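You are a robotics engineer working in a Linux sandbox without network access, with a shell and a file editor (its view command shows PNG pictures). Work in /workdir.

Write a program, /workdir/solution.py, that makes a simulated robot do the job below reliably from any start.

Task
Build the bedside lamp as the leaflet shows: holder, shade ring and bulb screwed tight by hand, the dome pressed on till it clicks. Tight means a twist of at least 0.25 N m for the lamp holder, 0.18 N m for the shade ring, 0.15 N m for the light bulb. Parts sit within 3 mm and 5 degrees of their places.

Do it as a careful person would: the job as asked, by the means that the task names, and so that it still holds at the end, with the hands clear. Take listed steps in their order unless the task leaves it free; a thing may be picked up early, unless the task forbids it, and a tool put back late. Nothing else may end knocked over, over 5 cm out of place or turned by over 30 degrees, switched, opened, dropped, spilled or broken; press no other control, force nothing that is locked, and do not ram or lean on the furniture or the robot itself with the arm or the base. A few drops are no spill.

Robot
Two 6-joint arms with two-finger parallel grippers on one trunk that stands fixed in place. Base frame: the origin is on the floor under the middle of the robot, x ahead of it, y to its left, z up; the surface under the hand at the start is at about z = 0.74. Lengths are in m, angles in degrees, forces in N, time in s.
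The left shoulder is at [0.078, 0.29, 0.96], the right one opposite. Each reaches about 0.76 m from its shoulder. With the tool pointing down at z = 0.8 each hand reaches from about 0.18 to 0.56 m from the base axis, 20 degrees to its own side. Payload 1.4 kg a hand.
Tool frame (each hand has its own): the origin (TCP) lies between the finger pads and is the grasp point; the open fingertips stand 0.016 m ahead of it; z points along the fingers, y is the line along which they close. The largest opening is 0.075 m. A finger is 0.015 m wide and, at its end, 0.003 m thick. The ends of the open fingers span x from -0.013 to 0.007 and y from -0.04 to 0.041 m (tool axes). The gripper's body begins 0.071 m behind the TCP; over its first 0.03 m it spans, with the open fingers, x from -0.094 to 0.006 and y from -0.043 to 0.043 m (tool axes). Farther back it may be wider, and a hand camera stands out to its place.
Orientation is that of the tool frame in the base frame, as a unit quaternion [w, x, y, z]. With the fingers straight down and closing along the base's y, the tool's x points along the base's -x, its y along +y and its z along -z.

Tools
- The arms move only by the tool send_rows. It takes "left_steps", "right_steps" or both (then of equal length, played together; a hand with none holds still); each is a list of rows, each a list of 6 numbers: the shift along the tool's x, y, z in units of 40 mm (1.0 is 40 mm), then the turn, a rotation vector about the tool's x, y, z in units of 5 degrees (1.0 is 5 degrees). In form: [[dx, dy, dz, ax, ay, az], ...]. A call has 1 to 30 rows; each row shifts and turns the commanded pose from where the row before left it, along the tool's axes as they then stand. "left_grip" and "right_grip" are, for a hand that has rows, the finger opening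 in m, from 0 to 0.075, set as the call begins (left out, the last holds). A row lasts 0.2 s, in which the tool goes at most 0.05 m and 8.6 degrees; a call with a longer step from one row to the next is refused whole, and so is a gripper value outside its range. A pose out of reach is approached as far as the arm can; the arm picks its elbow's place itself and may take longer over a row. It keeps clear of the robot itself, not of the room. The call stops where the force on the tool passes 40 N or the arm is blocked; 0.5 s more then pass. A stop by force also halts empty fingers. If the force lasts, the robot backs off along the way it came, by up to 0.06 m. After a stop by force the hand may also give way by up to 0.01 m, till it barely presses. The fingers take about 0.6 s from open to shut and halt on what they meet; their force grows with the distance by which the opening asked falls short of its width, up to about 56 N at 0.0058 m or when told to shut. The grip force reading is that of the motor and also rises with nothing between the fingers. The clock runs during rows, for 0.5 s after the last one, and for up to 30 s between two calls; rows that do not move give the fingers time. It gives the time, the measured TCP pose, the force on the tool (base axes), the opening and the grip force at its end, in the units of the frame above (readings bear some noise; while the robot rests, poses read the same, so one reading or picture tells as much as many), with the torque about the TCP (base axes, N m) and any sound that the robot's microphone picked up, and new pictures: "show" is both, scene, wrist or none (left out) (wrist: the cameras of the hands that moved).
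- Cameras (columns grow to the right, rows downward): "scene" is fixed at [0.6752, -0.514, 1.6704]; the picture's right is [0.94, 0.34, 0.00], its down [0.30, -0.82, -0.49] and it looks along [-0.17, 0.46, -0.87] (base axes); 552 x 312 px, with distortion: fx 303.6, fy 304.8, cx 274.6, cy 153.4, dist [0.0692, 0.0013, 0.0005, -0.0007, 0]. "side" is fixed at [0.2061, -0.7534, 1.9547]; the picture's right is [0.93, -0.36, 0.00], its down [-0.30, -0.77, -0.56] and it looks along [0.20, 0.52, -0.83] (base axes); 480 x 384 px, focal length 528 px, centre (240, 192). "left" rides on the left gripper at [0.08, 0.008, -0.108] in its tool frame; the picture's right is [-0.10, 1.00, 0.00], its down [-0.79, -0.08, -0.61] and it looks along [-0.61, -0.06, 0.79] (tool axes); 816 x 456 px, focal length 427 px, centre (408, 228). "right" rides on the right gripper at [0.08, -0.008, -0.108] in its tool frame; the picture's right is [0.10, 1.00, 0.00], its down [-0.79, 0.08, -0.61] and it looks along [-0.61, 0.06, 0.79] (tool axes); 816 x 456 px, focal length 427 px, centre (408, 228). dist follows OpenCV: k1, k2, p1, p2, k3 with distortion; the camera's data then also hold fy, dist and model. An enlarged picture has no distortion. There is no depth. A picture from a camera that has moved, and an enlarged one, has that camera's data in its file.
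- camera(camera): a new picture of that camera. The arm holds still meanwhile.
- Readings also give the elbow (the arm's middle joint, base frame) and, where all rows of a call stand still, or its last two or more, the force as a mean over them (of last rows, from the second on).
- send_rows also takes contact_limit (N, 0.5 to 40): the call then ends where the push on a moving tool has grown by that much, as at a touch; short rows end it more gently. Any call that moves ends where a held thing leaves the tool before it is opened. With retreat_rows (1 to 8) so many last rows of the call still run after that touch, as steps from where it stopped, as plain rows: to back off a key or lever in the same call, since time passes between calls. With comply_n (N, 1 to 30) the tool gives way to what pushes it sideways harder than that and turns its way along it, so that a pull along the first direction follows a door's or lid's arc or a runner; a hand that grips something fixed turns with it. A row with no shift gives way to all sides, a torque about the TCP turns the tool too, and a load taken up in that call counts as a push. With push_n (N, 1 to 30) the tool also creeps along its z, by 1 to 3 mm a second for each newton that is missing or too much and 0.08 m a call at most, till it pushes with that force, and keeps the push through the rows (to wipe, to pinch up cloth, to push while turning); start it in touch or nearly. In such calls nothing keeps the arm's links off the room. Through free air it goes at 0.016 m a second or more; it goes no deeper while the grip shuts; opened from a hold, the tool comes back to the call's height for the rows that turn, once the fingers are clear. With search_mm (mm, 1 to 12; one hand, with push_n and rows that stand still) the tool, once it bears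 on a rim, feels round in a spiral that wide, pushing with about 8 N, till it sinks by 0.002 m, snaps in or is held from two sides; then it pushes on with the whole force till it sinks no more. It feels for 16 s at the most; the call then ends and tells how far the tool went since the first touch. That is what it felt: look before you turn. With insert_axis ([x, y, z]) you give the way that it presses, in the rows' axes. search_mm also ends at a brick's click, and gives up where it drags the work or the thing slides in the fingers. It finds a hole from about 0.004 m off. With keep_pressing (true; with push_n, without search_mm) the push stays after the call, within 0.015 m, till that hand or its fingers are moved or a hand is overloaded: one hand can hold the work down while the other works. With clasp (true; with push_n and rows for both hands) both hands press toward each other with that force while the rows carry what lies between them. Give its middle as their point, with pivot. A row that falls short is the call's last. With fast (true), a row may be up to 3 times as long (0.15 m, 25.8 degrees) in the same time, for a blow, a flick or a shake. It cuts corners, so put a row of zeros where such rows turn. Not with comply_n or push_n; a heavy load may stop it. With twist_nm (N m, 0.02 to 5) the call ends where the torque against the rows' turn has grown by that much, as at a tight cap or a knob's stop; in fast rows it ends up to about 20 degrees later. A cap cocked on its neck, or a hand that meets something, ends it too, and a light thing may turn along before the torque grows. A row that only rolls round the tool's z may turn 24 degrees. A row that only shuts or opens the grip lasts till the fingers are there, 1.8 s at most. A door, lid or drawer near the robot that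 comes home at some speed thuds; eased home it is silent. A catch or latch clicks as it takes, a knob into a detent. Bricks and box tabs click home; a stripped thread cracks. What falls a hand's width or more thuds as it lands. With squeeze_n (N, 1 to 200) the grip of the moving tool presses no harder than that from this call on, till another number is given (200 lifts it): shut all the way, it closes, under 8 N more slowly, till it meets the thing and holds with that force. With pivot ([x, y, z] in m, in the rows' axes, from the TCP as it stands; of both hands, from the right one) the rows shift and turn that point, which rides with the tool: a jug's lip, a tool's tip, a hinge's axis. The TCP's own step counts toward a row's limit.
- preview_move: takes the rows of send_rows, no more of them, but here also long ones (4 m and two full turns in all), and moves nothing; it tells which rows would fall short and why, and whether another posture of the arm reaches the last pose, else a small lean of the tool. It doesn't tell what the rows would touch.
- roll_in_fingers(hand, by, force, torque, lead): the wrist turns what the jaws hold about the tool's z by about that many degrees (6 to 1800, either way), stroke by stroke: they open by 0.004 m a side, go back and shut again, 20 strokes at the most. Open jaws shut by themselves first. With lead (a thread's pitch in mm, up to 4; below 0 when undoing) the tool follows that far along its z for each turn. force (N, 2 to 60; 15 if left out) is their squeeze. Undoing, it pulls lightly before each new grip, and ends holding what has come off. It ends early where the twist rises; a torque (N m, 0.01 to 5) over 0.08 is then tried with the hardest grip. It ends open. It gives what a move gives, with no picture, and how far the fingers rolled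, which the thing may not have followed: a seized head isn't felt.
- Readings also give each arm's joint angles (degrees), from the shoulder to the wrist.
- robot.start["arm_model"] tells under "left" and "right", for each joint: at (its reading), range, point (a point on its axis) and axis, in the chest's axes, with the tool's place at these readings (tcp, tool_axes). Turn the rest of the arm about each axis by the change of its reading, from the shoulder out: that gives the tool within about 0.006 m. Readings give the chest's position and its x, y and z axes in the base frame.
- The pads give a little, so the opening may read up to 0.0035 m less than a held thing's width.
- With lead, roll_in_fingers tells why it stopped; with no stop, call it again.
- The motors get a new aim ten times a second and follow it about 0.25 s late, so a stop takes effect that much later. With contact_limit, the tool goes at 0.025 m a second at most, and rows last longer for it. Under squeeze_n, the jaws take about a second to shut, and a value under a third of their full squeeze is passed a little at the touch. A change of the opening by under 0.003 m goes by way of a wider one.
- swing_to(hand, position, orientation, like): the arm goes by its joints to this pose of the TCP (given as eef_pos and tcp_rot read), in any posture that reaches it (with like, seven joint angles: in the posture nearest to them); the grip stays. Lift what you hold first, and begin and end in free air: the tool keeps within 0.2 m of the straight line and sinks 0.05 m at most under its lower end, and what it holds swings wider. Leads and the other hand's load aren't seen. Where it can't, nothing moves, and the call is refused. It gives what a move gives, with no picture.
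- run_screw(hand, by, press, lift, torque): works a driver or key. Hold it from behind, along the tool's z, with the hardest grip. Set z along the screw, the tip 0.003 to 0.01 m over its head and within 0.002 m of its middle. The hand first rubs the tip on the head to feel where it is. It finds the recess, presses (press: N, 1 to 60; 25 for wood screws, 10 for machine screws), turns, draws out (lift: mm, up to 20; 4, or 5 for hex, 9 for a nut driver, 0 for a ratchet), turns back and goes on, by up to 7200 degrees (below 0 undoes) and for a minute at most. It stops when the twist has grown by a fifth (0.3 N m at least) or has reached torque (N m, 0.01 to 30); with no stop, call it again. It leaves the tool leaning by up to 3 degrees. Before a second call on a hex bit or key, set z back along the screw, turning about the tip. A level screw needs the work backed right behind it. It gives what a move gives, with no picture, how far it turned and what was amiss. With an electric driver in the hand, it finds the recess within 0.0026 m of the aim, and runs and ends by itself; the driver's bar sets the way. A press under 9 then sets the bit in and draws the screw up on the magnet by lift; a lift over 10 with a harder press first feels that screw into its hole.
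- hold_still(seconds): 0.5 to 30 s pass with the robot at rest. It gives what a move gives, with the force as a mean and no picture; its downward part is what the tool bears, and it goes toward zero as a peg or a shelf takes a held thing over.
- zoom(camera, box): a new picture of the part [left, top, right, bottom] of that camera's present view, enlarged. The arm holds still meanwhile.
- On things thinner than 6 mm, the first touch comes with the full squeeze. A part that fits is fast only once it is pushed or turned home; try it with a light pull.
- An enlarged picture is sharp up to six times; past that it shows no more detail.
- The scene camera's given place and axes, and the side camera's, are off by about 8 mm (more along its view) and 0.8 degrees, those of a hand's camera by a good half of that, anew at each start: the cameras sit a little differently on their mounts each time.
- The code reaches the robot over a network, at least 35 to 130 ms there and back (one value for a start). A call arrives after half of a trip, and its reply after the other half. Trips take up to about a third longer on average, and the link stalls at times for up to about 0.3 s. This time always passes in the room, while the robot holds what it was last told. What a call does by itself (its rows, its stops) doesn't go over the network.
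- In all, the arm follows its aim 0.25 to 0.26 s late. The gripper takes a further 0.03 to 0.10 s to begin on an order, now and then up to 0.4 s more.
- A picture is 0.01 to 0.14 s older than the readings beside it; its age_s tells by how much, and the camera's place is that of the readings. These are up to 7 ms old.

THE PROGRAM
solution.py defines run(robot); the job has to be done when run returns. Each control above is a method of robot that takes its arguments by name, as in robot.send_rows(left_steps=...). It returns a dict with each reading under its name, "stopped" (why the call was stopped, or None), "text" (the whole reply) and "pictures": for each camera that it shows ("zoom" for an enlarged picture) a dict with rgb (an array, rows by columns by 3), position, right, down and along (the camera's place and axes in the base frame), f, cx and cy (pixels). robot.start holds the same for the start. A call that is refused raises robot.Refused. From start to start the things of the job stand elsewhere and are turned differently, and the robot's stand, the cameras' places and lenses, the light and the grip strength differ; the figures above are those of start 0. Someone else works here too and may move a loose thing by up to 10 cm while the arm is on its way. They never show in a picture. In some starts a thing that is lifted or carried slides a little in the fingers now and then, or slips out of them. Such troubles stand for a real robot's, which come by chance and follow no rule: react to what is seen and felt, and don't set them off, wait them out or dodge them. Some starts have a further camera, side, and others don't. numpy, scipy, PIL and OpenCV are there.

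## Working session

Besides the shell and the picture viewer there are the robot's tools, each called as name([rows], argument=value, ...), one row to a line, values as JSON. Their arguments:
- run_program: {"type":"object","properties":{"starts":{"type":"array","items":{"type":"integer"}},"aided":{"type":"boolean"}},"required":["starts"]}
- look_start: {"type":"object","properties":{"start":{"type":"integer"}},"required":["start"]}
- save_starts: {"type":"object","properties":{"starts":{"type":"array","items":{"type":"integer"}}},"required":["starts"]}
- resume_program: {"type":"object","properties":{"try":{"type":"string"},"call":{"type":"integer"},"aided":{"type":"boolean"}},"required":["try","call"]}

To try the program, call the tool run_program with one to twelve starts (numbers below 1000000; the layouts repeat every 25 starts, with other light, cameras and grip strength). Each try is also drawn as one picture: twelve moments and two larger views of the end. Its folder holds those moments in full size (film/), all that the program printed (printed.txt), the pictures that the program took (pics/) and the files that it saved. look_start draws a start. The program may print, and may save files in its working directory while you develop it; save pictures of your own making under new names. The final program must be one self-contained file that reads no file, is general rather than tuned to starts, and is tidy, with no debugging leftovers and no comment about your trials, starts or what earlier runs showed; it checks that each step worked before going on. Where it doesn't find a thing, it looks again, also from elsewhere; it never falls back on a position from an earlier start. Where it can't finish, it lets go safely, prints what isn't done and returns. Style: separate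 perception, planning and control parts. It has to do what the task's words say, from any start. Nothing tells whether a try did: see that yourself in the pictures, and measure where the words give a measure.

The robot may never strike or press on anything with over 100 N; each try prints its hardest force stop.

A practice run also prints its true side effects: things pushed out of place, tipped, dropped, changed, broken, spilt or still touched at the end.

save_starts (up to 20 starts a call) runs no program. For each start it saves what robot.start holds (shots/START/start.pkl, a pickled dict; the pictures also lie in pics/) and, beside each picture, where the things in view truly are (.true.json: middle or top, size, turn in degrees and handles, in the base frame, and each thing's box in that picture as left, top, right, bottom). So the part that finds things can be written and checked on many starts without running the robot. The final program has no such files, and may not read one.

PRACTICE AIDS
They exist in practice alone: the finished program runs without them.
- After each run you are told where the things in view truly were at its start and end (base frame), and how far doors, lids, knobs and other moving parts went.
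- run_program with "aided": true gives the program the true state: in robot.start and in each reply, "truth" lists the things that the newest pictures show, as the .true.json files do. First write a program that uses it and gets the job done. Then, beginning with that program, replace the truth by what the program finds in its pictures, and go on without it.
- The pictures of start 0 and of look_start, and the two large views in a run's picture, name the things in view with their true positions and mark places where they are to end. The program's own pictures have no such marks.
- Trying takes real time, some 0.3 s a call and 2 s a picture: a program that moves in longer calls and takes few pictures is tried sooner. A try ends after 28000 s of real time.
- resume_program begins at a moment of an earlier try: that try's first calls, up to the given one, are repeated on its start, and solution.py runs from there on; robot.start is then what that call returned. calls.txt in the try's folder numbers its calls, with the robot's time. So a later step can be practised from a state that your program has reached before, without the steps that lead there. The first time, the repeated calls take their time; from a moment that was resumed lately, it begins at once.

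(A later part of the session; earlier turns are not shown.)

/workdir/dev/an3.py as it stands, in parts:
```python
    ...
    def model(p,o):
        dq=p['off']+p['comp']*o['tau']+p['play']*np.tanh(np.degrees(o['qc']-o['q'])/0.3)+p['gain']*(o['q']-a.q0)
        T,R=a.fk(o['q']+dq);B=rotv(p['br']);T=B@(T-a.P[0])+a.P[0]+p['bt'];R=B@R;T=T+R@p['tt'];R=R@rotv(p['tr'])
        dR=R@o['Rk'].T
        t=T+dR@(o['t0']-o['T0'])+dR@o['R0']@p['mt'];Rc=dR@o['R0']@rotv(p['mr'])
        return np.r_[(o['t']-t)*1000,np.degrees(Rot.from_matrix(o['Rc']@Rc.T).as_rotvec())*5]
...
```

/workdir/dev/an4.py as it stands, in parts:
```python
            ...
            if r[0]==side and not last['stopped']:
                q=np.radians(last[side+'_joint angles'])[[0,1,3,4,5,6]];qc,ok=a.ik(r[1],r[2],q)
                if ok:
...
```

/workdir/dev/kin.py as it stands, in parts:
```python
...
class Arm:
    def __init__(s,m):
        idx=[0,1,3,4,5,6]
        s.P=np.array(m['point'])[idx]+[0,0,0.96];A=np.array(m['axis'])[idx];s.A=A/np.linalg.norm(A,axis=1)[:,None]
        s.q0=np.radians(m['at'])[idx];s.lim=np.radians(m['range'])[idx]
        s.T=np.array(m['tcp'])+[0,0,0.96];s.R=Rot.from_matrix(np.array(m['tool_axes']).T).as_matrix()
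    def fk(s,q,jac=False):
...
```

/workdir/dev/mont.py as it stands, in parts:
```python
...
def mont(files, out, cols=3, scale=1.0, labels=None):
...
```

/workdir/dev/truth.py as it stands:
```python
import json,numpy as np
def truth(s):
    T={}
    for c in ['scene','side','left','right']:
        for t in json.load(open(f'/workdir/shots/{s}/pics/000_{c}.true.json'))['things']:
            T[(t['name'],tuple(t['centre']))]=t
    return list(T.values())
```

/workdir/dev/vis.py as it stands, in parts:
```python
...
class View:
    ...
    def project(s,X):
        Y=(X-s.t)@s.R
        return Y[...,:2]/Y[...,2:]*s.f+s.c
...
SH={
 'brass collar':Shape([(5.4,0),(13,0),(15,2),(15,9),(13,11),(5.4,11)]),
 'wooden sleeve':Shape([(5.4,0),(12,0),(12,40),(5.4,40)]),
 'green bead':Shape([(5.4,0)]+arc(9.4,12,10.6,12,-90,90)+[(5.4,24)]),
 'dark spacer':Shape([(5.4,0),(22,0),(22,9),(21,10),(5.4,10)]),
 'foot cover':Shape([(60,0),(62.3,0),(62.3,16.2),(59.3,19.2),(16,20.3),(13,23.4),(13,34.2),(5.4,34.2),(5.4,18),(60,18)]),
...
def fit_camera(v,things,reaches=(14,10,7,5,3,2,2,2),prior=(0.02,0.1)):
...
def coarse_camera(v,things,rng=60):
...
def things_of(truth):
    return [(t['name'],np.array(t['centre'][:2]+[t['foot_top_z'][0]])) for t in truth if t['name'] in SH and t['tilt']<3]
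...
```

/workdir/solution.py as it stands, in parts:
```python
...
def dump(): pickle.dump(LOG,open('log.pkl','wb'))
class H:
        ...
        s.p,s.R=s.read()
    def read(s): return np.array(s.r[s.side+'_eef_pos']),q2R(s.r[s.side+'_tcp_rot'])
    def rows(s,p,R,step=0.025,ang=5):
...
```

```bash
mkdir -p /workdir/src; cd /workdir; cat > src/a_head.py <<'E'
"""Builds the bedside lamp with two arms.

The file has four parts: geometry, perception, planning and control, followed by the job itself.
Lengths are in metres and angles in radians unless a name or a comment says otherwise.
"""
import cv2
import numpy as np
from scipy.spatial import ConvexHull
from scipy.spatial.transform import Rotation

MM = 0.001
DEG = np.pi / 180
TABLE = 0.74
UP = np.array([0.0, 0.0, 1.0])
SIDES = ("left", "right")


class Trouble(Exception):
    """A step did not work out."""


# ======================================================================================
# Geometry
# ======================================================================================

def turn(vector):
    """Rotation matrix (or matrices) of a rotation vector."""
    vector = np.asarray(vector, float)
    return Rotation.from_rotvec(vector.reshape(-1, 3)).as_matrix().reshape(vector.shape[:-1] + (3, 3))


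def turn_vector(matrix):
    """Rotation vector(s) of a rotation matrix."""
    return Rotation.from_matrix(matrix.reshape(-1, 3, 3)).as_rotvec().reshape(matrix.shape[:-2] + (3,))


def unit(vector):
    return vector / np.maximum(np.linalg.norm(vector, axis=-1, keepdims=True), 1e-12)


def length(vector):
    return np.linalg.norm(vector, axis=-1)


def apply(matrix, vector):
    return (matrix @ np.asarray(vector)[..., None])[..., 0]


def inverse(matrix):
    return np.swapaxes(matrix, -1, -2)


def turn_onto(source, target):
    """The shortest rotation that takes one direction onto another."""
    axis = np.cross(source, target)
    return turn(unit(axis) * np.arctan2(length(axis), source @ target))


def angle_between(first, second):
    return np.arccos(np.clip(unit(first) @ unit(second), -1, 1))


def heading(angle):
    return np.array([np.cos(angle), np.sin(angle), 0.0])


def bearing(vector):
    return np.arctan2(vector[..., 1], vector[..., 0])


def tool_axes(yaw, pitch=0.0):
    """Tool pointing down, then pitched away from its camera's side, then yawed."""
    return turn(np.multiply.outer(yaw, UP)) @ turn(np.multiply.outer(pitch, [0, -1, 0])) @ np.diag([-1.0, 1, -1])


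class Chain:
    """Kinematics of one arm. Every method takes one posture or an array of them."""

    JOINTS = [0, 1, 3, 4, 5, 6]

    def __init__(self, model, chest_position, chest_axes):
        chest = np.array(chest_axes, float)
        self.points = np.array(model["point"])[self.JOINTS] @ chest + chest_position
        self.axes = unit(np.array(model["axis"])[self.JOINTS] @ chest)
        self.rest = np.array(model["at"])[self.JOINTS] * DEG
        self.limits = np.array(model["range"])[self.JOINTS].T * DEG
        self.tcp = np.array(model["tcp"]) @ chest + chest_position
        self.tool = turn(turn_vector((np.array(model["tool_axes"]) @ chest).T))
        self.cross = np.cross(np.eye(3), self.axes[:, None])

    def frames(self, joints):
        """The tool's position and axes, and each joint's point and axis."""
        angle = (joints - self.rest)[..., None, None]
        own = np.eye(3) + np.sin(angle) * self.cross + (1 - np.cos(angle)) * (self.cross @ self.cross)
        shape = joints.shape[:-1]
        rotation, point = np.broadcast_to(np.eye(3), shape + (3, 3)), np.broadcast_to(self.points[0], shape + (3,))
        points, axes = [], []
        for k, link in enumerate(np.diff(np.vstack([self.points, self.tcp]), axis=0)):
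            points.append(point)
            axes.append(rotation @ self.axes[k])
            rotation = rotation @ own[..., k, :, :]
            point = point + rotation @ link
        return point, rotation @ self.tool, np.stack(points, -2), np.stack(axes, -2)

    def pose(self, joints):
        return self.frames(joints)[:2]

    def mismatch(self, joints, position, rotation):
        """The step from the tool's pose to the given one, and the arm's Jacobian."""
        tcp, tool, points, axes = self.frames(joints)
        step = np.concatenate([position - tcp, turn_vector(rotation @ inverse(tool))], -1)
        return step, inverse(np.concatenate([np.cross(axes, tcp[..., None, :] - points), axes], -1))

    def solve(self, position, rotation, seed=None):
        """Joint angles for a pose, elbow up, and whether they reach it."""
        if seed is None:
            seed = np.broadcast_to(np.array([0, 30, 80, 45, 90, 0]) * DEG, np.shape(position)[:-1] + (6,)).copy()
            seed[..., 0] = bearing(position - self.points[0])
            off = bearing(np.cross(rotation[..., 1], UP)) - seed[..., 0]
            seed[..., 5] = -((off + np.pi) % (2 * np.pi) - np.pi)
        joints = np.broadcast_to(seed, np.shape(position)[:-1] + (6,))
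        for _ in range(30):
            step, jacobian = self.mismatch(joints, position, rotation)
            if np.abs(step).max() < 2e-5:
                break
            change = np.linalg.solve(inverse(jacobian) @ jacobian + 1e-5 * np.eye(6), inverse(jacobian) @ step[..., None])[..., 0]
            change *= np.minimum(1, 0.4 / np.maximum(np.abs(change).max(-1, keepdims=True), 1e-12))
            joints = np.clip(joints + change, self.limits[0] - 8 * DEG, self.limits[1] + 8 * DEG)
        return joints, np.abs(step).max(-1) < 2e-4

    def measured(self, reply, side):
        """Joint angles of a reply, sharpened with its finer reading of the tool's position."""
        joints = np.array(reply[side + "_joint angles"])[self.JOINTS] * DEG
        w, x, y, z = reply[side + "_tcp_rot"]
        step, jacobian = self.mismatch(joints, np.array(reply[side + "_eef_pos"]), Rotation.from_quat([x, y, z, w]).as_matrix())
        weighted = jacobian.T / np.repeat([0.1 * MM, 0.05 * DEG], 3) ** 2
        return joints + np.linalg.solve(weighted @ jacobian + np.eye(6) / (0.03 * DEG) ** 2, weighted @ step)
E
cat > dev/exp.py <<'E'
import pickle
def run(robot):
    s=robot.start;side='right'
    ch=Chain(s['arm_model'][side],s['chest position'],s['chest axes'])
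    aim=[ch.measured(s,side)];log=[]
    def play(aims,**k):
        A=np.vstack([aim[0],aims]);p,R=ch.pose(A)
        rows=np.c_[apply(inverse(R[:-1]),np.diff(p,axis=0))/0.04,turn_vector(inverse(R[:-1])@R[1:])/(5*DEG)]
        r=robot.send_rows(right_steps=rows.tolist(),**k);aim[0]=A[-1]
        log.append((A[-1],ch.measured(r,side),r['clock'],r['right_wrist_force'],r['right_wrist_torque']));return r
    g,ok=ch.solve(np.array([0.40,-0.2,0.93]),tool_axes(15*DEG,35*DEG));print(ok,g/DEG)
    play(np.linspace(aim[0],g,25)[1:])
    for d in [-1]*28+[1]*36+[-1]*20:
        play([aim[0]+d*0.15*DEG])
    play([aim[0]]*5)
    for amp in(3,-3,1,-1,2.5,-2.5):
        play([aim[0]+amp*DEG]);play([aim[0]]*5)
    rng=np.random.default_rng(0)
    for k in range(6):
        o=rng.uniform(-3,3,6)*DEG
        play([g+o]*2)
        a=np.linspace(1.7,0.25,14)*DEG*(-1)**np.arange(14)
        play([g+x for x in np.repeat(a,2)]+[g])
    pickle.dump(log,open('log.pkl','wb'))
E
cat src/a_head.py dev/exp.py > solution.py; python -c "
exec(open('/workdir/src/a_head.py').read())
import pickle,time
s=pickle.load(open('/workdir/shots/0/start.pkl','rb'))
ch=Chain(s['arm_model']['right'],s['chest position'],s['chest axes']);q=ch.measured(s,'right');print(q/DEG,ch.pose(q)[0])
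t=time.time();g,ok=ch.solve(np.array([0.40,-0.2,0.93]),tool_axes(75*DEG,35*DEG));print(g/DEG,ok,time.time()-t)
t=time.time();y=np.linspace(-100,100,500)*DEG;g,ok=ch.solve(np.array([0.40,-0.2,0.93])+0*y[:,None],tool_axes(y,0*y+0.5));print(ok.mean(),time.time()-t)
"
```

```text
[31.37198109 15.98010224 84.84877396 78.95255488 89.38858723 30.72237884] [ 0.31014099 -0.11900066  0.98649958]
[  7.47509612   9.29559857 107.64776695  48.07454433  57.99030831
 -63.20224436] True 0.00136566162109375
1.0 0.00942683219909668
```

run_program(starts=[0,6])

```text
start 0: the program crashed; ended at 76 s after 87 calls; force stops 0; side effects: none; picture: runs/012_start0/film.png
truly, at the start (base frame, m): lamp foot middle [0.622, 0.121, 0.811], turned 14.0 degrees; foot cover middle [0.36, 0.1, 0.757], turned 83.0 degrees; brass collar middle [0.552, 0.283, 0.745], turned -154.0 degrees; wooden sleeve middle [0.516, 0.233, 0.76], turned 163.0 degrees; green bead middle [0.494, 0.093, 0.752], turned 42.0 degrees; brass collar middle [0.597, 0.344, 0.745], turned -72.0 degrees; dark spacer middle [0.328, -0.015, 0.745], turned 16.0 degrees; lamp shade middle [0.644, -0.146, 0.76], turned -93.0 degrees; lamp holder middle [0.339, -0.125, 0.762], turned -37.0 degrees; shade ring middle [0.494, -0.125, 0.748], turned -123.0 degrees; light bulb middle [0.451, -0.297, 0.778], turned 32.0 degrees; opal dome middle [0.621, -0.361, 0.778], turned 13.0 degrees; bulb stand middle [0.345, -0.22, 0.751], turned -90.0 degrees
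truly, at the end (base frame, m): lamp foot middle [0.622, 0.121, 0.811], turned 14.0 degrees; foot cover middle [0.36, 0.1, 0.757], turned 83.0 degrees; brass collar middle [0.552, 0.283, 0.745], turned -154.0 degrees; wooden sleeve middle [0.516, 0.233, 0.76], turned 163.0 degrees; green bead middle [0.494, 0.093, 0.752], turned 42.0 degrees; brass collar middle [0.597, 0.344, 0.745], turned -72.0 degrees; dark spacer middle [0.328, -0.015, 0.745], turned 16.0 degrees; lamp shade middle [0.644, -0.146, 0.76], turned -93.0 degrees; lamp holder middle [0.339, -0.125, 0.762], turned -37.0 degrees; shade ring middle [0.494, -0.125, 0.748], turned -123.0 degrees; light bulb middle [0.451, -0.297, 0.778], turned 32.0 degrees; opal dome middle [0.621, -0.361, 0.778], turned 13.0 degrees; bulb stand middle [0.345, -0.22, 0.751], turned -90.0 degrees
True [ 16.6506897   -2.01517684 122.29050654  24.73896209  90.94421102
   1.3551242 ]
Traceback (most recent call last):
  File "solution.py", line 154, in run
    play([aim[0]+amp*DEG]);play([aim[0]]*5)
    ~~~~^^^^^^^^^^^^^^^^^^
  File "solution.py", line 146, in play
    r=robot.send_rows(right_steps=rows.tolist(),**k);aim[0]=A[-1]
Refused: row 1 steps farther than a row can; nothing moved

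start 6: the program crashed; ended at 71 s after 87 calls; force stops 0; side effects: none; picture: runs/012_start6/film.png
truly, at the start (base frame, m): lamp foot middle [0.6, 0.012, 0.811], turned 93.0 degrees; foot cover middle [0.431, 0.029, 0.757], turned -53.0 degrees; brass collar middle [0.492, 0.228, 0.745], turned 92.0 degrees; wooden sleeve middle [0.589, 0.229, 0.76], turned 71.0 degrees; green bead middle [0.336, 0.22, 0.752], turned 99.0 degrees; brass collar middle [0.3, -0.036, 0.745], turned 133.0 degrees; dark spacer middle [0.589, -0.096, 0.745], turned 168.0 degrees; lamp shade middle [0.57, -0.234, 0.76], turned -94.0 degrees; lamp holder middle [0.388, -0.124, 0.762], turned -45.0 degrees; shade ring middle [0.384, -0.225, 0.748], turned 42.0 degrees; light bulb middle [0.296, -0.285, 0.778], turned -91.0 degrees; opal dome middle [0.476, -0.441, 0.778], turned -56.0 degrees; bulb stand middle [0.283, -0.324, 0.751], turned -115.0 degrees
truly, at the end (base frame, m): lamp foot middle [0.6, 0.012, 0.811], turned 93.0 degrees; foot cover middle [0.431, 0.029, 0.757], turned -53.0 degrees; brass collar middle [0.492, 0.228, 0.745], turned 92.0 degrees; wooden sleeve middle [0.589, 0.229, 0.76], turned 71.0 degrees; green bead middle [0.336, 0.22, 0.752], turned 99.0 degrees; brass collar middle [0.3, -0.036, 0.745], turned 133.0 degrees; dark spacer middle [0.589, -0.096, 0.745], turned 168.0 degrees; lamp shade middle [0.57, -0.234, 0.76], turned -94.0 degrees; lamp holder middle [0.388, -0.124, 0.762], turned -45.0 degrees; shade ring middle [0.384, -0.225, 0.748], turned 42.0 degrees; light bulb middle [0.296, -0.285, 0.778], turned -91.0 degrees; opal dome middle [0.476, -0.441, 0.778], turned -56.0 degrees; bulb stand middle [0.283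, -0.324, 0.751], turned -115.0 degrees; leaflet middle [0.792, -0.135, 0.873], turned -85.0 degrees
True [ 16.63445131  -2.02079401 122.26487278  24.76110415  90.93911137
   1.33919537]
Traceback (most recent call last):
  File "solution.py", line 154, in run
    play([aim[0]+amp*DEG]);play([aim[0]]*5)
    ~~~~^^^^^^^^^^^^^^^^^^
  File "solution.py", line 146, in play
    r=robot.send_rows(right_steps=rows.tolist(),**k);aim[0]=A[-1]
Refused: row 1 steps farther than a row can; nothing moved
```

```bash
cd /workdir; sed -i 's/play(\[aim\[0\]+amp\*DEG\]);/play([aim[0]+amp*DEG*f for f in(.5,1)]);/; s/play(\[g+o\]\*2)/play(np.linspace(aim[0],g+o,4)[1:])/; s/play(\[g+x for x in np.repeat(a,2)\]+\[g\])/play([g]*2);play([g+x for x in np.c_[a*0,a].ravel()]+[g])/' dev/exp.py; cat src/a_head.py dev/exp.py > solution.py; which gnuplot; python -c "import matplotlib" 
```

```text
which: no gnuplot in (/usr/local/sbin:/usr/local/bin:/usr/sbin:/usr/bin:/sbin:/bin)
Traceback (most recent call last):
  File "<string>", line 1, in <module>
    import matplotlib
ModuleNotFoundError: No module named 'matplotlib'
```

run_program(starts=[6])

```text
start 6: the program ran to its end; ended at 138 s after 116 calls; force stops 0; side effects: none; picture: runs/013_start6/film.png
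truly, at the start (base frame, m): lamp foot middle [0.6, 0.012, 0.811], turned 93.0 degrees; foot cover middle [0.431, 0.029, 0.757], turned -53.0 degrees; brass collar middle [0.492, 0.228, 0.745], turned 92.0 degrees; wooden sleeve middle [0.589, 0.229, 0.76], turned 71.0 degrees; green bead middle [0.336, 0.22, 0.752], turned 99.0 degrees; brass collar middle [0.3, -0.036, 0.745], turned 133.0 degrees; dark spacer middle [0.589, -0.096, 0.745], turned 168.0 degrees; lamp shade middle [0.57, -0.234, 0.76], turned -94.0 degrees; lamp holder middle [0.388, -0.124, 0.762], turned -45.0 degrees; shade ring middle [0.384, -0.225, 0.748], turned 42.0 degrees; light bulb middle [0.296, -0.285, 0.778], turned -91.0 degrees; opal dome middle [0.476, -0.441, 0.778], turned -56.0 degrees; bulb stand middle [0.283, -0.324, 0.751], turned -115.0 degrees
truly, at the end (base frame, m): lamp foot middle [0.6, 0.012, 0.811], turned 93.0 degrees; foot cover middle [0.431, 0.029, 0.757], turned -53.0 degrees; brass collar middle [0.492, 0.228, 0.745], turned 92.0 degrees; wooden sleeve middle [0.589, 0.229, 0.76], turned 71.0 degrees; green bead middle [0.336, 0.22, 0.752], turned 99.0 degrees; brass collar middle [0.3, -0.036, 0.745], turned 133.0 degrees; dark spacer middle [0.589, -0.096, 0.745], turned 168.0 degrees; lamp shade middle [0.57, -0.234, 0.76], turned -94.0 degrees; lamp holder middle [0.388, -0.124, 0.762], turned -45.0 degrees; shade ring middle [0.384, -0.225, 0.748], turned 42.0 degrees; light bulb middle [0.296, -0.285, 0.778], turned -91.0 degrees; opal dome middle [0.476, -0.441, 0.778], turned -56.0 degrees; bulb stand middle [0.283, -0.324, 0.751], turned -115.0 degrees; leaflet middle [0.792, -0.135, 0.873], turned -85.0 degrees
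True [ 16.63445131  -2.02079401 122.26487278  24.76110415  90.93911137
   1.33919537]
```

```bash
cd /workdir; cat > dev/plot.py <<'E'
import numpy as np,cv2
COL=[(255,0,0),(0,150,0),(0,0,255),(200,120,0),(160,0,160),(0,150,150),(0,0,0)]
def plot(series,title='',w=420,h=300,dots=True,lines=True):
    im=np.full((h,w,3),255,np.uint8)
    A=np.concatenate([np.c_[x,y] for x,y in series]);lo,hi=np.nanmin(A,0),np.nanmax(A,0);hi=np.maximum(hi,lo+1e-9)
    f=lambda x,y:np.c_[40+(np.array(x)-lo[0])/(hi[0]-lo[0])*(w-50),h-25-(np.array(y)-lo[1])/(hi[1]-lo[1])*(h-45)].astype(np.int32)
    for ax in(0,1):
        st=10**np.floor(np.log10((hi[ax]-lo[ax])/2.5));st*=[1,2,5][int(np.searchsorted([8,16],(hi[ax]-lo[ax])/st))]
        for t in np.arange(np.ceil(lo[ax]/st),hi[ax]/st+1e-9)*st:
            P=f([t,t],[lo[1],hi[1]]) if ax==0 else f([lo[0],hi[0]],[t,t]);cv2.line(im,tuple(P[0].tolist()),tuple(P[1].tolist()),(220,220,220))
            cv2.putText(im,f'{t:.4g}',(int(P[0,0])-10,h-8) if ax==0 else (1,int(P[0,1])+4),0,0.35,(0,0,0))
    for k,(x,y) in enumerate(series):
        P=f(x,y)
        if lines: cv2.polylines(im,[P],False,COL[k%7],1,cv2.LINE_AA)
        if dots:
            for p in P: cv2.circle(im,tuple(p.tolist()),2,COL[k%7],-1)
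    cv2.putText(im,title,(120,12),0,0.45,(0,0,0));return im
E
python - <<'E'
import sys;sys.path.insert(0,'/workdir/dev')
from plot import *;from mont import mont;import pickle
np.set_printoptions(linewidth=200,suppress=True,precision=2)
L=pickle.load(open('/workdir/runs/013_start6/log.pkl','rb'));A=np.degrees([l[0] for l in L]);Q=np.degrees([l[1] for l in L])
mont([plot([(A[:86,i]-A[0,i],(A-Q)[:86,i])],f'J{i+1} lag vs aim') for i in range(6)],'/workdir/view/a.png',3,labels=['']*6)
for k in range(85,len(L)): print(k,A[k]-A[k-1],A[k]-Q[k],L[k][2],L[k][3])
E
```

```text
85 [0. 0. 0. 0. 0. 0.] [-0.46 -1.11 -0.96 -1.07 -0.56 -0.43] 71.4 [0.0, 1.1, -1.4]
86 [3. 3. 3. 3. 3. 3.] [0.32 0.7  0.88 1.45 1.06 0.84] 72.3 [0.5, -0.3, 1.2]
87 [0. 0. 0. 0. 0. 0.] [0.25 0.58 0.76 1.06 0.76 0.56] 73.9 [0.8, -0.6, 1.3]
88 [-3. -3. -3. -3. -3. -3.] [-0.27 -1.4  -1.27 -1.16 -0.73 -0.75] 74.8 [0.4, 0.5, -2.7]
89 [0. 0. 0. 0. 0. 0.] [-0.24 -1.08 -1.09 -0.73 -0.46 -0.47] 76.4 [1.3, 0.3, -1.2]
90 [1. 1. 1. 1. 1. 1.] [ 0.33 -0.08 -0.21  0.36  0.33  0.43] 77.3 [0.1, -0.9, -1.0]
91 [0. 0. 0. 0. 0. 0.] [ 0.31 -0.09 -0.17  0.32  0.34  0.45] 78.9 [0.3, -0.8, 0.0]
92 [-1. -1. -1. -1. -1. -1.] [-0.24 -1.06 -1.02 -0.75 -0.46 -0.47] 79.9 [0.0, 1.4, -2.5]
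93 [0. 0. 0. 0. 0. 0.] [-0.25 -1.03 -0.85 -0.73 -0.46 -0.44] 81.4 [0.1, 0.1, -1.4]
94 [2.5 2.5 2.5 2.5 2.5 2.5] [0.49 0.71 1.29 1.05 0.92 0.75] 82.4 [-0.5, 0.1, 1.1]
95 [0. 0. 0. 0. 0. 0.] [0.43 0.5  1.07 0.55 0.64 0.53] 83.9 [1.2, 0.1, 1.1]
96 [-2.5 -2.5 -2.5 -2.5 -2.5 -2.5] [-0.13 -1.11 -1.1  -1.51 -0.77 -0.46] 84.9 [-0.8, 0.4, -1.5]
97 [0. 0. 0. 0. 0. 0.] [-0.05 -0.95 -0.91 -1.16 -0.35 -0.05] 86.4 [-0.2, 0.3, -3.0]
98 [ 2.62  0.42 -0.95 -1.1   3.68  4.28] [ 0.41 -0.61 -1.22 -0.99  1.1   1.02] 87.6 [-0.2, -0.8, -1.7]
99 [-0.82  1.38  2.75  2.9  -1.88 -2.48] [-0.27  0.8   0.98  0.95 -0.78 -0.83] 88.6 [1.0, 0.8, 0.6]
100 [0. 0. 0. 0. 0. 0.] [ 0.05 -0.    0.07 -0.34  0.03  0.05] 94.9 [1.1, 0.4, 0.1]
101 [ 0.64  1.38  0.26  2.61  1.9  -2.98] [ 0.41  0.95  0.16  0.97  0.83 -0.72] 96.1 [-0.2, -0.4, -0.6]
102 [-0.64 -1.38 -0.26 -2.61 -1.9   2.98] [ 0.07 -0.39  0.05 -1.66 -0.48  0.65] 97.2 [-0.7, -0.4, -0.4]
103 [0. 0. 0. 0. 0. 0.] [ 0.14 -0.23  0.06 -0.15  0.13  0.18] 103.6 [1.4, 0.0, 0.7]
104 [ 2.14 -2.8   1.38 -1.95  2.18  0.25] [ 0.5  -0.91  1.15 -1.6   1.01  0.21] 104.8 [3.2, 0.3, 1.2]
105 [-2.14  2.8  -1.38  1.95 -2.18 -0.25] [-0.43  1.06 -0.48  0.74 -0.76  0.12] 105.7 [-2.0, -0.1, -0.3]
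106 [0. 0. 0. 0. 0. 0.] [ 0.04 -0.23 -0.06 -0.27  0.05  0.07] 112.1 [0.8, 0.6, 0.7]
107 [-1.2  -0.46 -2.83 -2.25  1.02  0.88] [-0.11 -0.73 -1.06 -1.22  0.86  0.84] 113.2 [0.4, -0.2, -1.4]
108 [ 1.2   0.46  2.83  2.25 -1.02 -0.88] [ 0.65 -0.18  0.85  0.73 -0.07 -0.13] 114.2 [1.9, 0.3, 0.9]
109 [0. 0. 0. 0. 0. 0.] [ 0.2   0.1  -0.15 -0.27  0.23  0.26] 120.5 [0.0, -0.1, -0.4]
110 [ 0.69 -0.7   2.98  2.89  1.11  0.9 ] [ 0.42 -0.48  0.65  0.75  0.74  0.45] 121.7 [2.7, -0.4, 0.1]
111 [-0.69  0.7  -2.98 -2.89 -1.11 -0.9 ] [ 0.04  0.08 -1.32 -0.94 -0.24 -0.45] 122.7 [-1.9, 0.0, -1.6]
112 [0. 0. 0. 0. 0. 0.] [ 0.05  0.07 -0.16 -0.15 -0.05 -0.05] 129.0 [0.4, 1.0, 0.0]
113 [ 1.13 -0.67 -2.19  1.33  0.15 -1.14] [ 0.42 -0.64 -0.83  0.76 -0.02 -0.6 ] 130.2 [-0.4, -1.1, -1.7]
114 [-1.13  0.67  2.19 -1.33 -0.15  1.14] [-0.15  0.08  0.86 -0.43  0.01  0.65] 131.2 [1.9, 0.0, 1.6]
115 [0. 0. 0. 0. 0. 0.] [ 0.16 -0.21 -0.02 -0.24  0.03  0.12] 137.5 [1.3, 0.7, -0.2]
```

View /workdir/view/a.png

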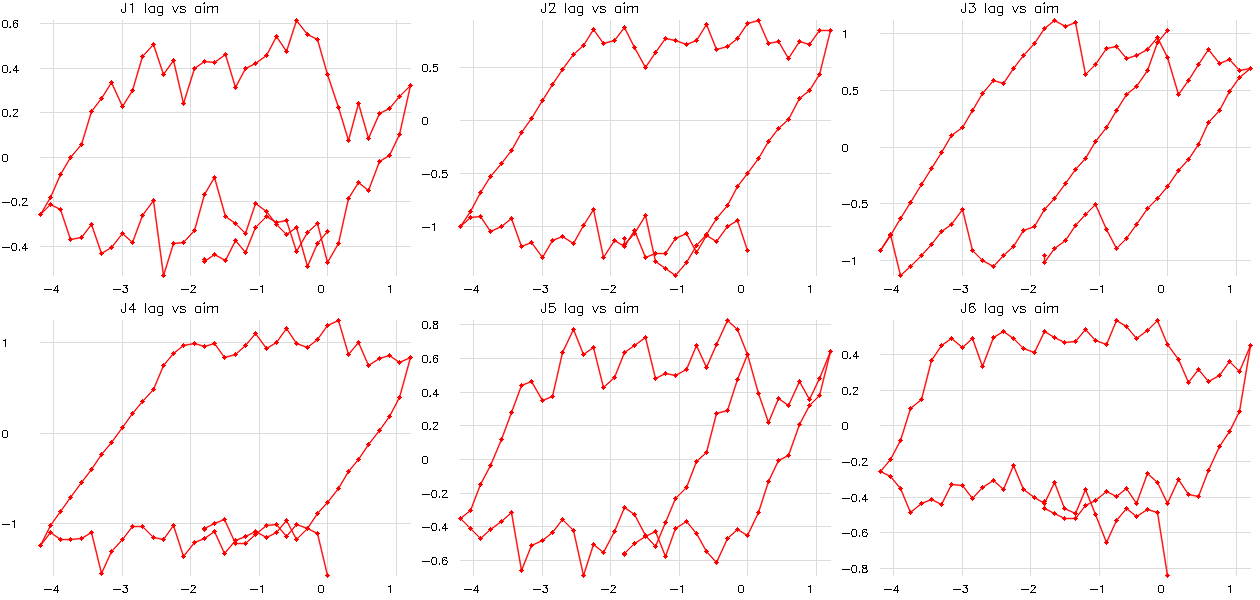

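```bash
cd /workdir; cat > dev/exp.py <<'E'
import pickle
def run(robot):
    s=robot.start;side='right'
    ch=Chain(s['arm_model'][side],s['chest position'],s['chest axes'])
    aim=[ch.measured(s,side)];log=[]
    def play(aims,tag=None,**k):
        A=np.vstack([aim[0],aims]);p,R=ch.pose(A)
        rows=np.c_[apply(inverse(R[:-1]),np.diff(p,axis=0))/0.04,turn_vector(inverse(R[:-1])@R[1:])/(5*DEG)]
        r=robot.send_rows(right_steps=rows.tolist(),**k);aim[0]=A[-1]
        if tag is not None: log.append((tag,A[-1],ch.measured(r,side),r['pictures']['right']))
    g,ok=ch.solve(np.array([0.40,-0.2,0.93]),tool_axes(15*DEG,15*DEG))
    play(np.linspace(aim[0],g,25)[1:])
    for j,st in((0,.2),(1,.35),(4,.25)):
        e=np.eye(6)[j]*DEG
        play([aim[0]+e*3]*3)
        for d in [0]+[-1]*10+[1]*10:
            play([aim[0]+d*st*e]*3,j,show='wrist')
    pickle.dump(log,open('log.pkl','wb'))
E
cat src/a_head.py dev/exp.py > solution.py
```

```text
(no output)
```

run_program(starts=[1])

```text
start 1: the program ran to its end; ended at 87 s after 67 calls; force stops 0; side effects: none; picture: runs/014_start1/film.png
truly, at the start (base frame, m): lamp foot middle [0.592, -0.075, 0.811], turned 105.0 degrees; foot cover middle [0.331, 0.02, 0.757], turned 34.0 degrees; brass collar middle [0.564, 0.245, 0.745], turned -131.0 degrees; wooden sleeve middle [0.368, 0.251, 0.76], turned 137.0 degrees; green bead middle [0.467, -0.102, 0.752], turned -67.0 degrees; brass collar middle [0.489, 0.049, 0.745], turned -70.0 degrees; dark spacer middle [0.447, 0.357, 0.745], turned -163.0 degrees; lamp shade middle [0.533, -0.24, 0.76], turned -82.0 degrees; lamp holder middle [0.351, -0.124, 0.762], turned 100.0 degrees; shade ring middle [0.402, -0.244, 0.748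], turned -20.0 degrees; light bulb middle [0.299, -0.39, 0.778], turned 53.0 degrees; opal dome middle [0.445, -0.46, 0.778], turned -145.0 degrees; bulb stand middle [0.295, -0.27, 0.751], turned -90.0 degrees
truly, at the end (base frame, m): lamp foot middle [0.592, -0.075, 0.811], turned 105.0 degrees; foot cover middle [0.331, 0.02, 0.757], turned 34.0 degrees; brass collar middle [0.564, 0.245, 0.745], turned -131.0 degrees; wooden sleeve middle [0.368, 0.251, 0.76], turned 137.0 degrees; green bead middle [0.467, -0.102, 0.752], turned -67.0 degrees; brass collar middle [0.489, 0.049, 0.745], turned -70.0 degrees; dark spacer middle [0.447, 0.357, 0.745], turned -163.0 degrees; lamp shade middle [0.533, -0.24, 0.76], turned -82.0 degrees; lamp holder middle [0.351, -0.124, 0.762], turned 100.0 degrees; shade ring middle [0.402, -0.244, 0.748], turned -20.0 degrees; light bulb middle [0.299, -0.39, 0.778], turned 53.0 degrees; opal dome middle [0.445, -0.46, 0.778], turned -145.0 degrees; bulb stand middle [0.295, -0.27, 0.751], turned -90.0 degrees; leaflet middle [0.799, -0.03, 0.873], turned -92.0 degrees
```

```bash
cd /workdir; cat > dev/an5.py <<'E'
import sys;sys.path.insert(0,'/workdir/dev')
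exec(open('/workdir/src/a_head.py').read())
from plot import *;from mont import mont;import pickle
from vis import View,SH,fit_camera,coarse_camera,things_of
from truth import truth
L=pickle.load(open('/workdir/runs/014_start1/log.pkl','rb'))
s=pickle.load(open('/workdir/shots/1/start.pkl','rb'));ch=Chain(s['arm_model']['right'],s['chest position'],s['chest axes'])
th=things_of(truth(1));ims=[]
v=View(L[0][3]);coarse_camera(v,th);print(fit_camera(v,th));v0=View(L[0][3]);dR=v0.R.T@v.R;dt=v0.R.T@(v.t-v0.t)
for j in(0,1,4):
    X=[];Y=[];Aa=[]
    for tag,a,q,pic in L:
        if tag!=j: continue
        v=View(pic);v.t=v.t+v.R@dt;v.R=v.R@dR;R0,t0=v.R.copy(),v.t.copy()
        fit_camera(v,th,reaches=(6,4,2,2,2))
        # apparent shift of a point in front of the camera, as joint angle
        P=t0+R0[:,2]*0.3;_,_,pts,ax=ch.frames(q)
        u1=v.project(P);R1,t1=v.R,v.t;v.R,v.t=R0,t0;u0=v.project(P);g=(v.project(pts[j]+turn(-ax[j]*DEG)@(P-pts[j]))-u0)
        Y.append((u1-u0)@g/(g@g));X.append(q[j]/DEG);Aa.append((a-q)[j]/DEG)
    ims+= [plot([(X,Y)],f'J{j+1} true-read vs q'),plot([(Aa,Y)],f'J{j+1} true-read vs lag')]
mont(ims[::2]+ims[1::2],'/workdir/view/a.png',3,labels=['']*6)
E
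rm view/a.png; python dev/an5.py
```

```text
0.7352941176470589
```

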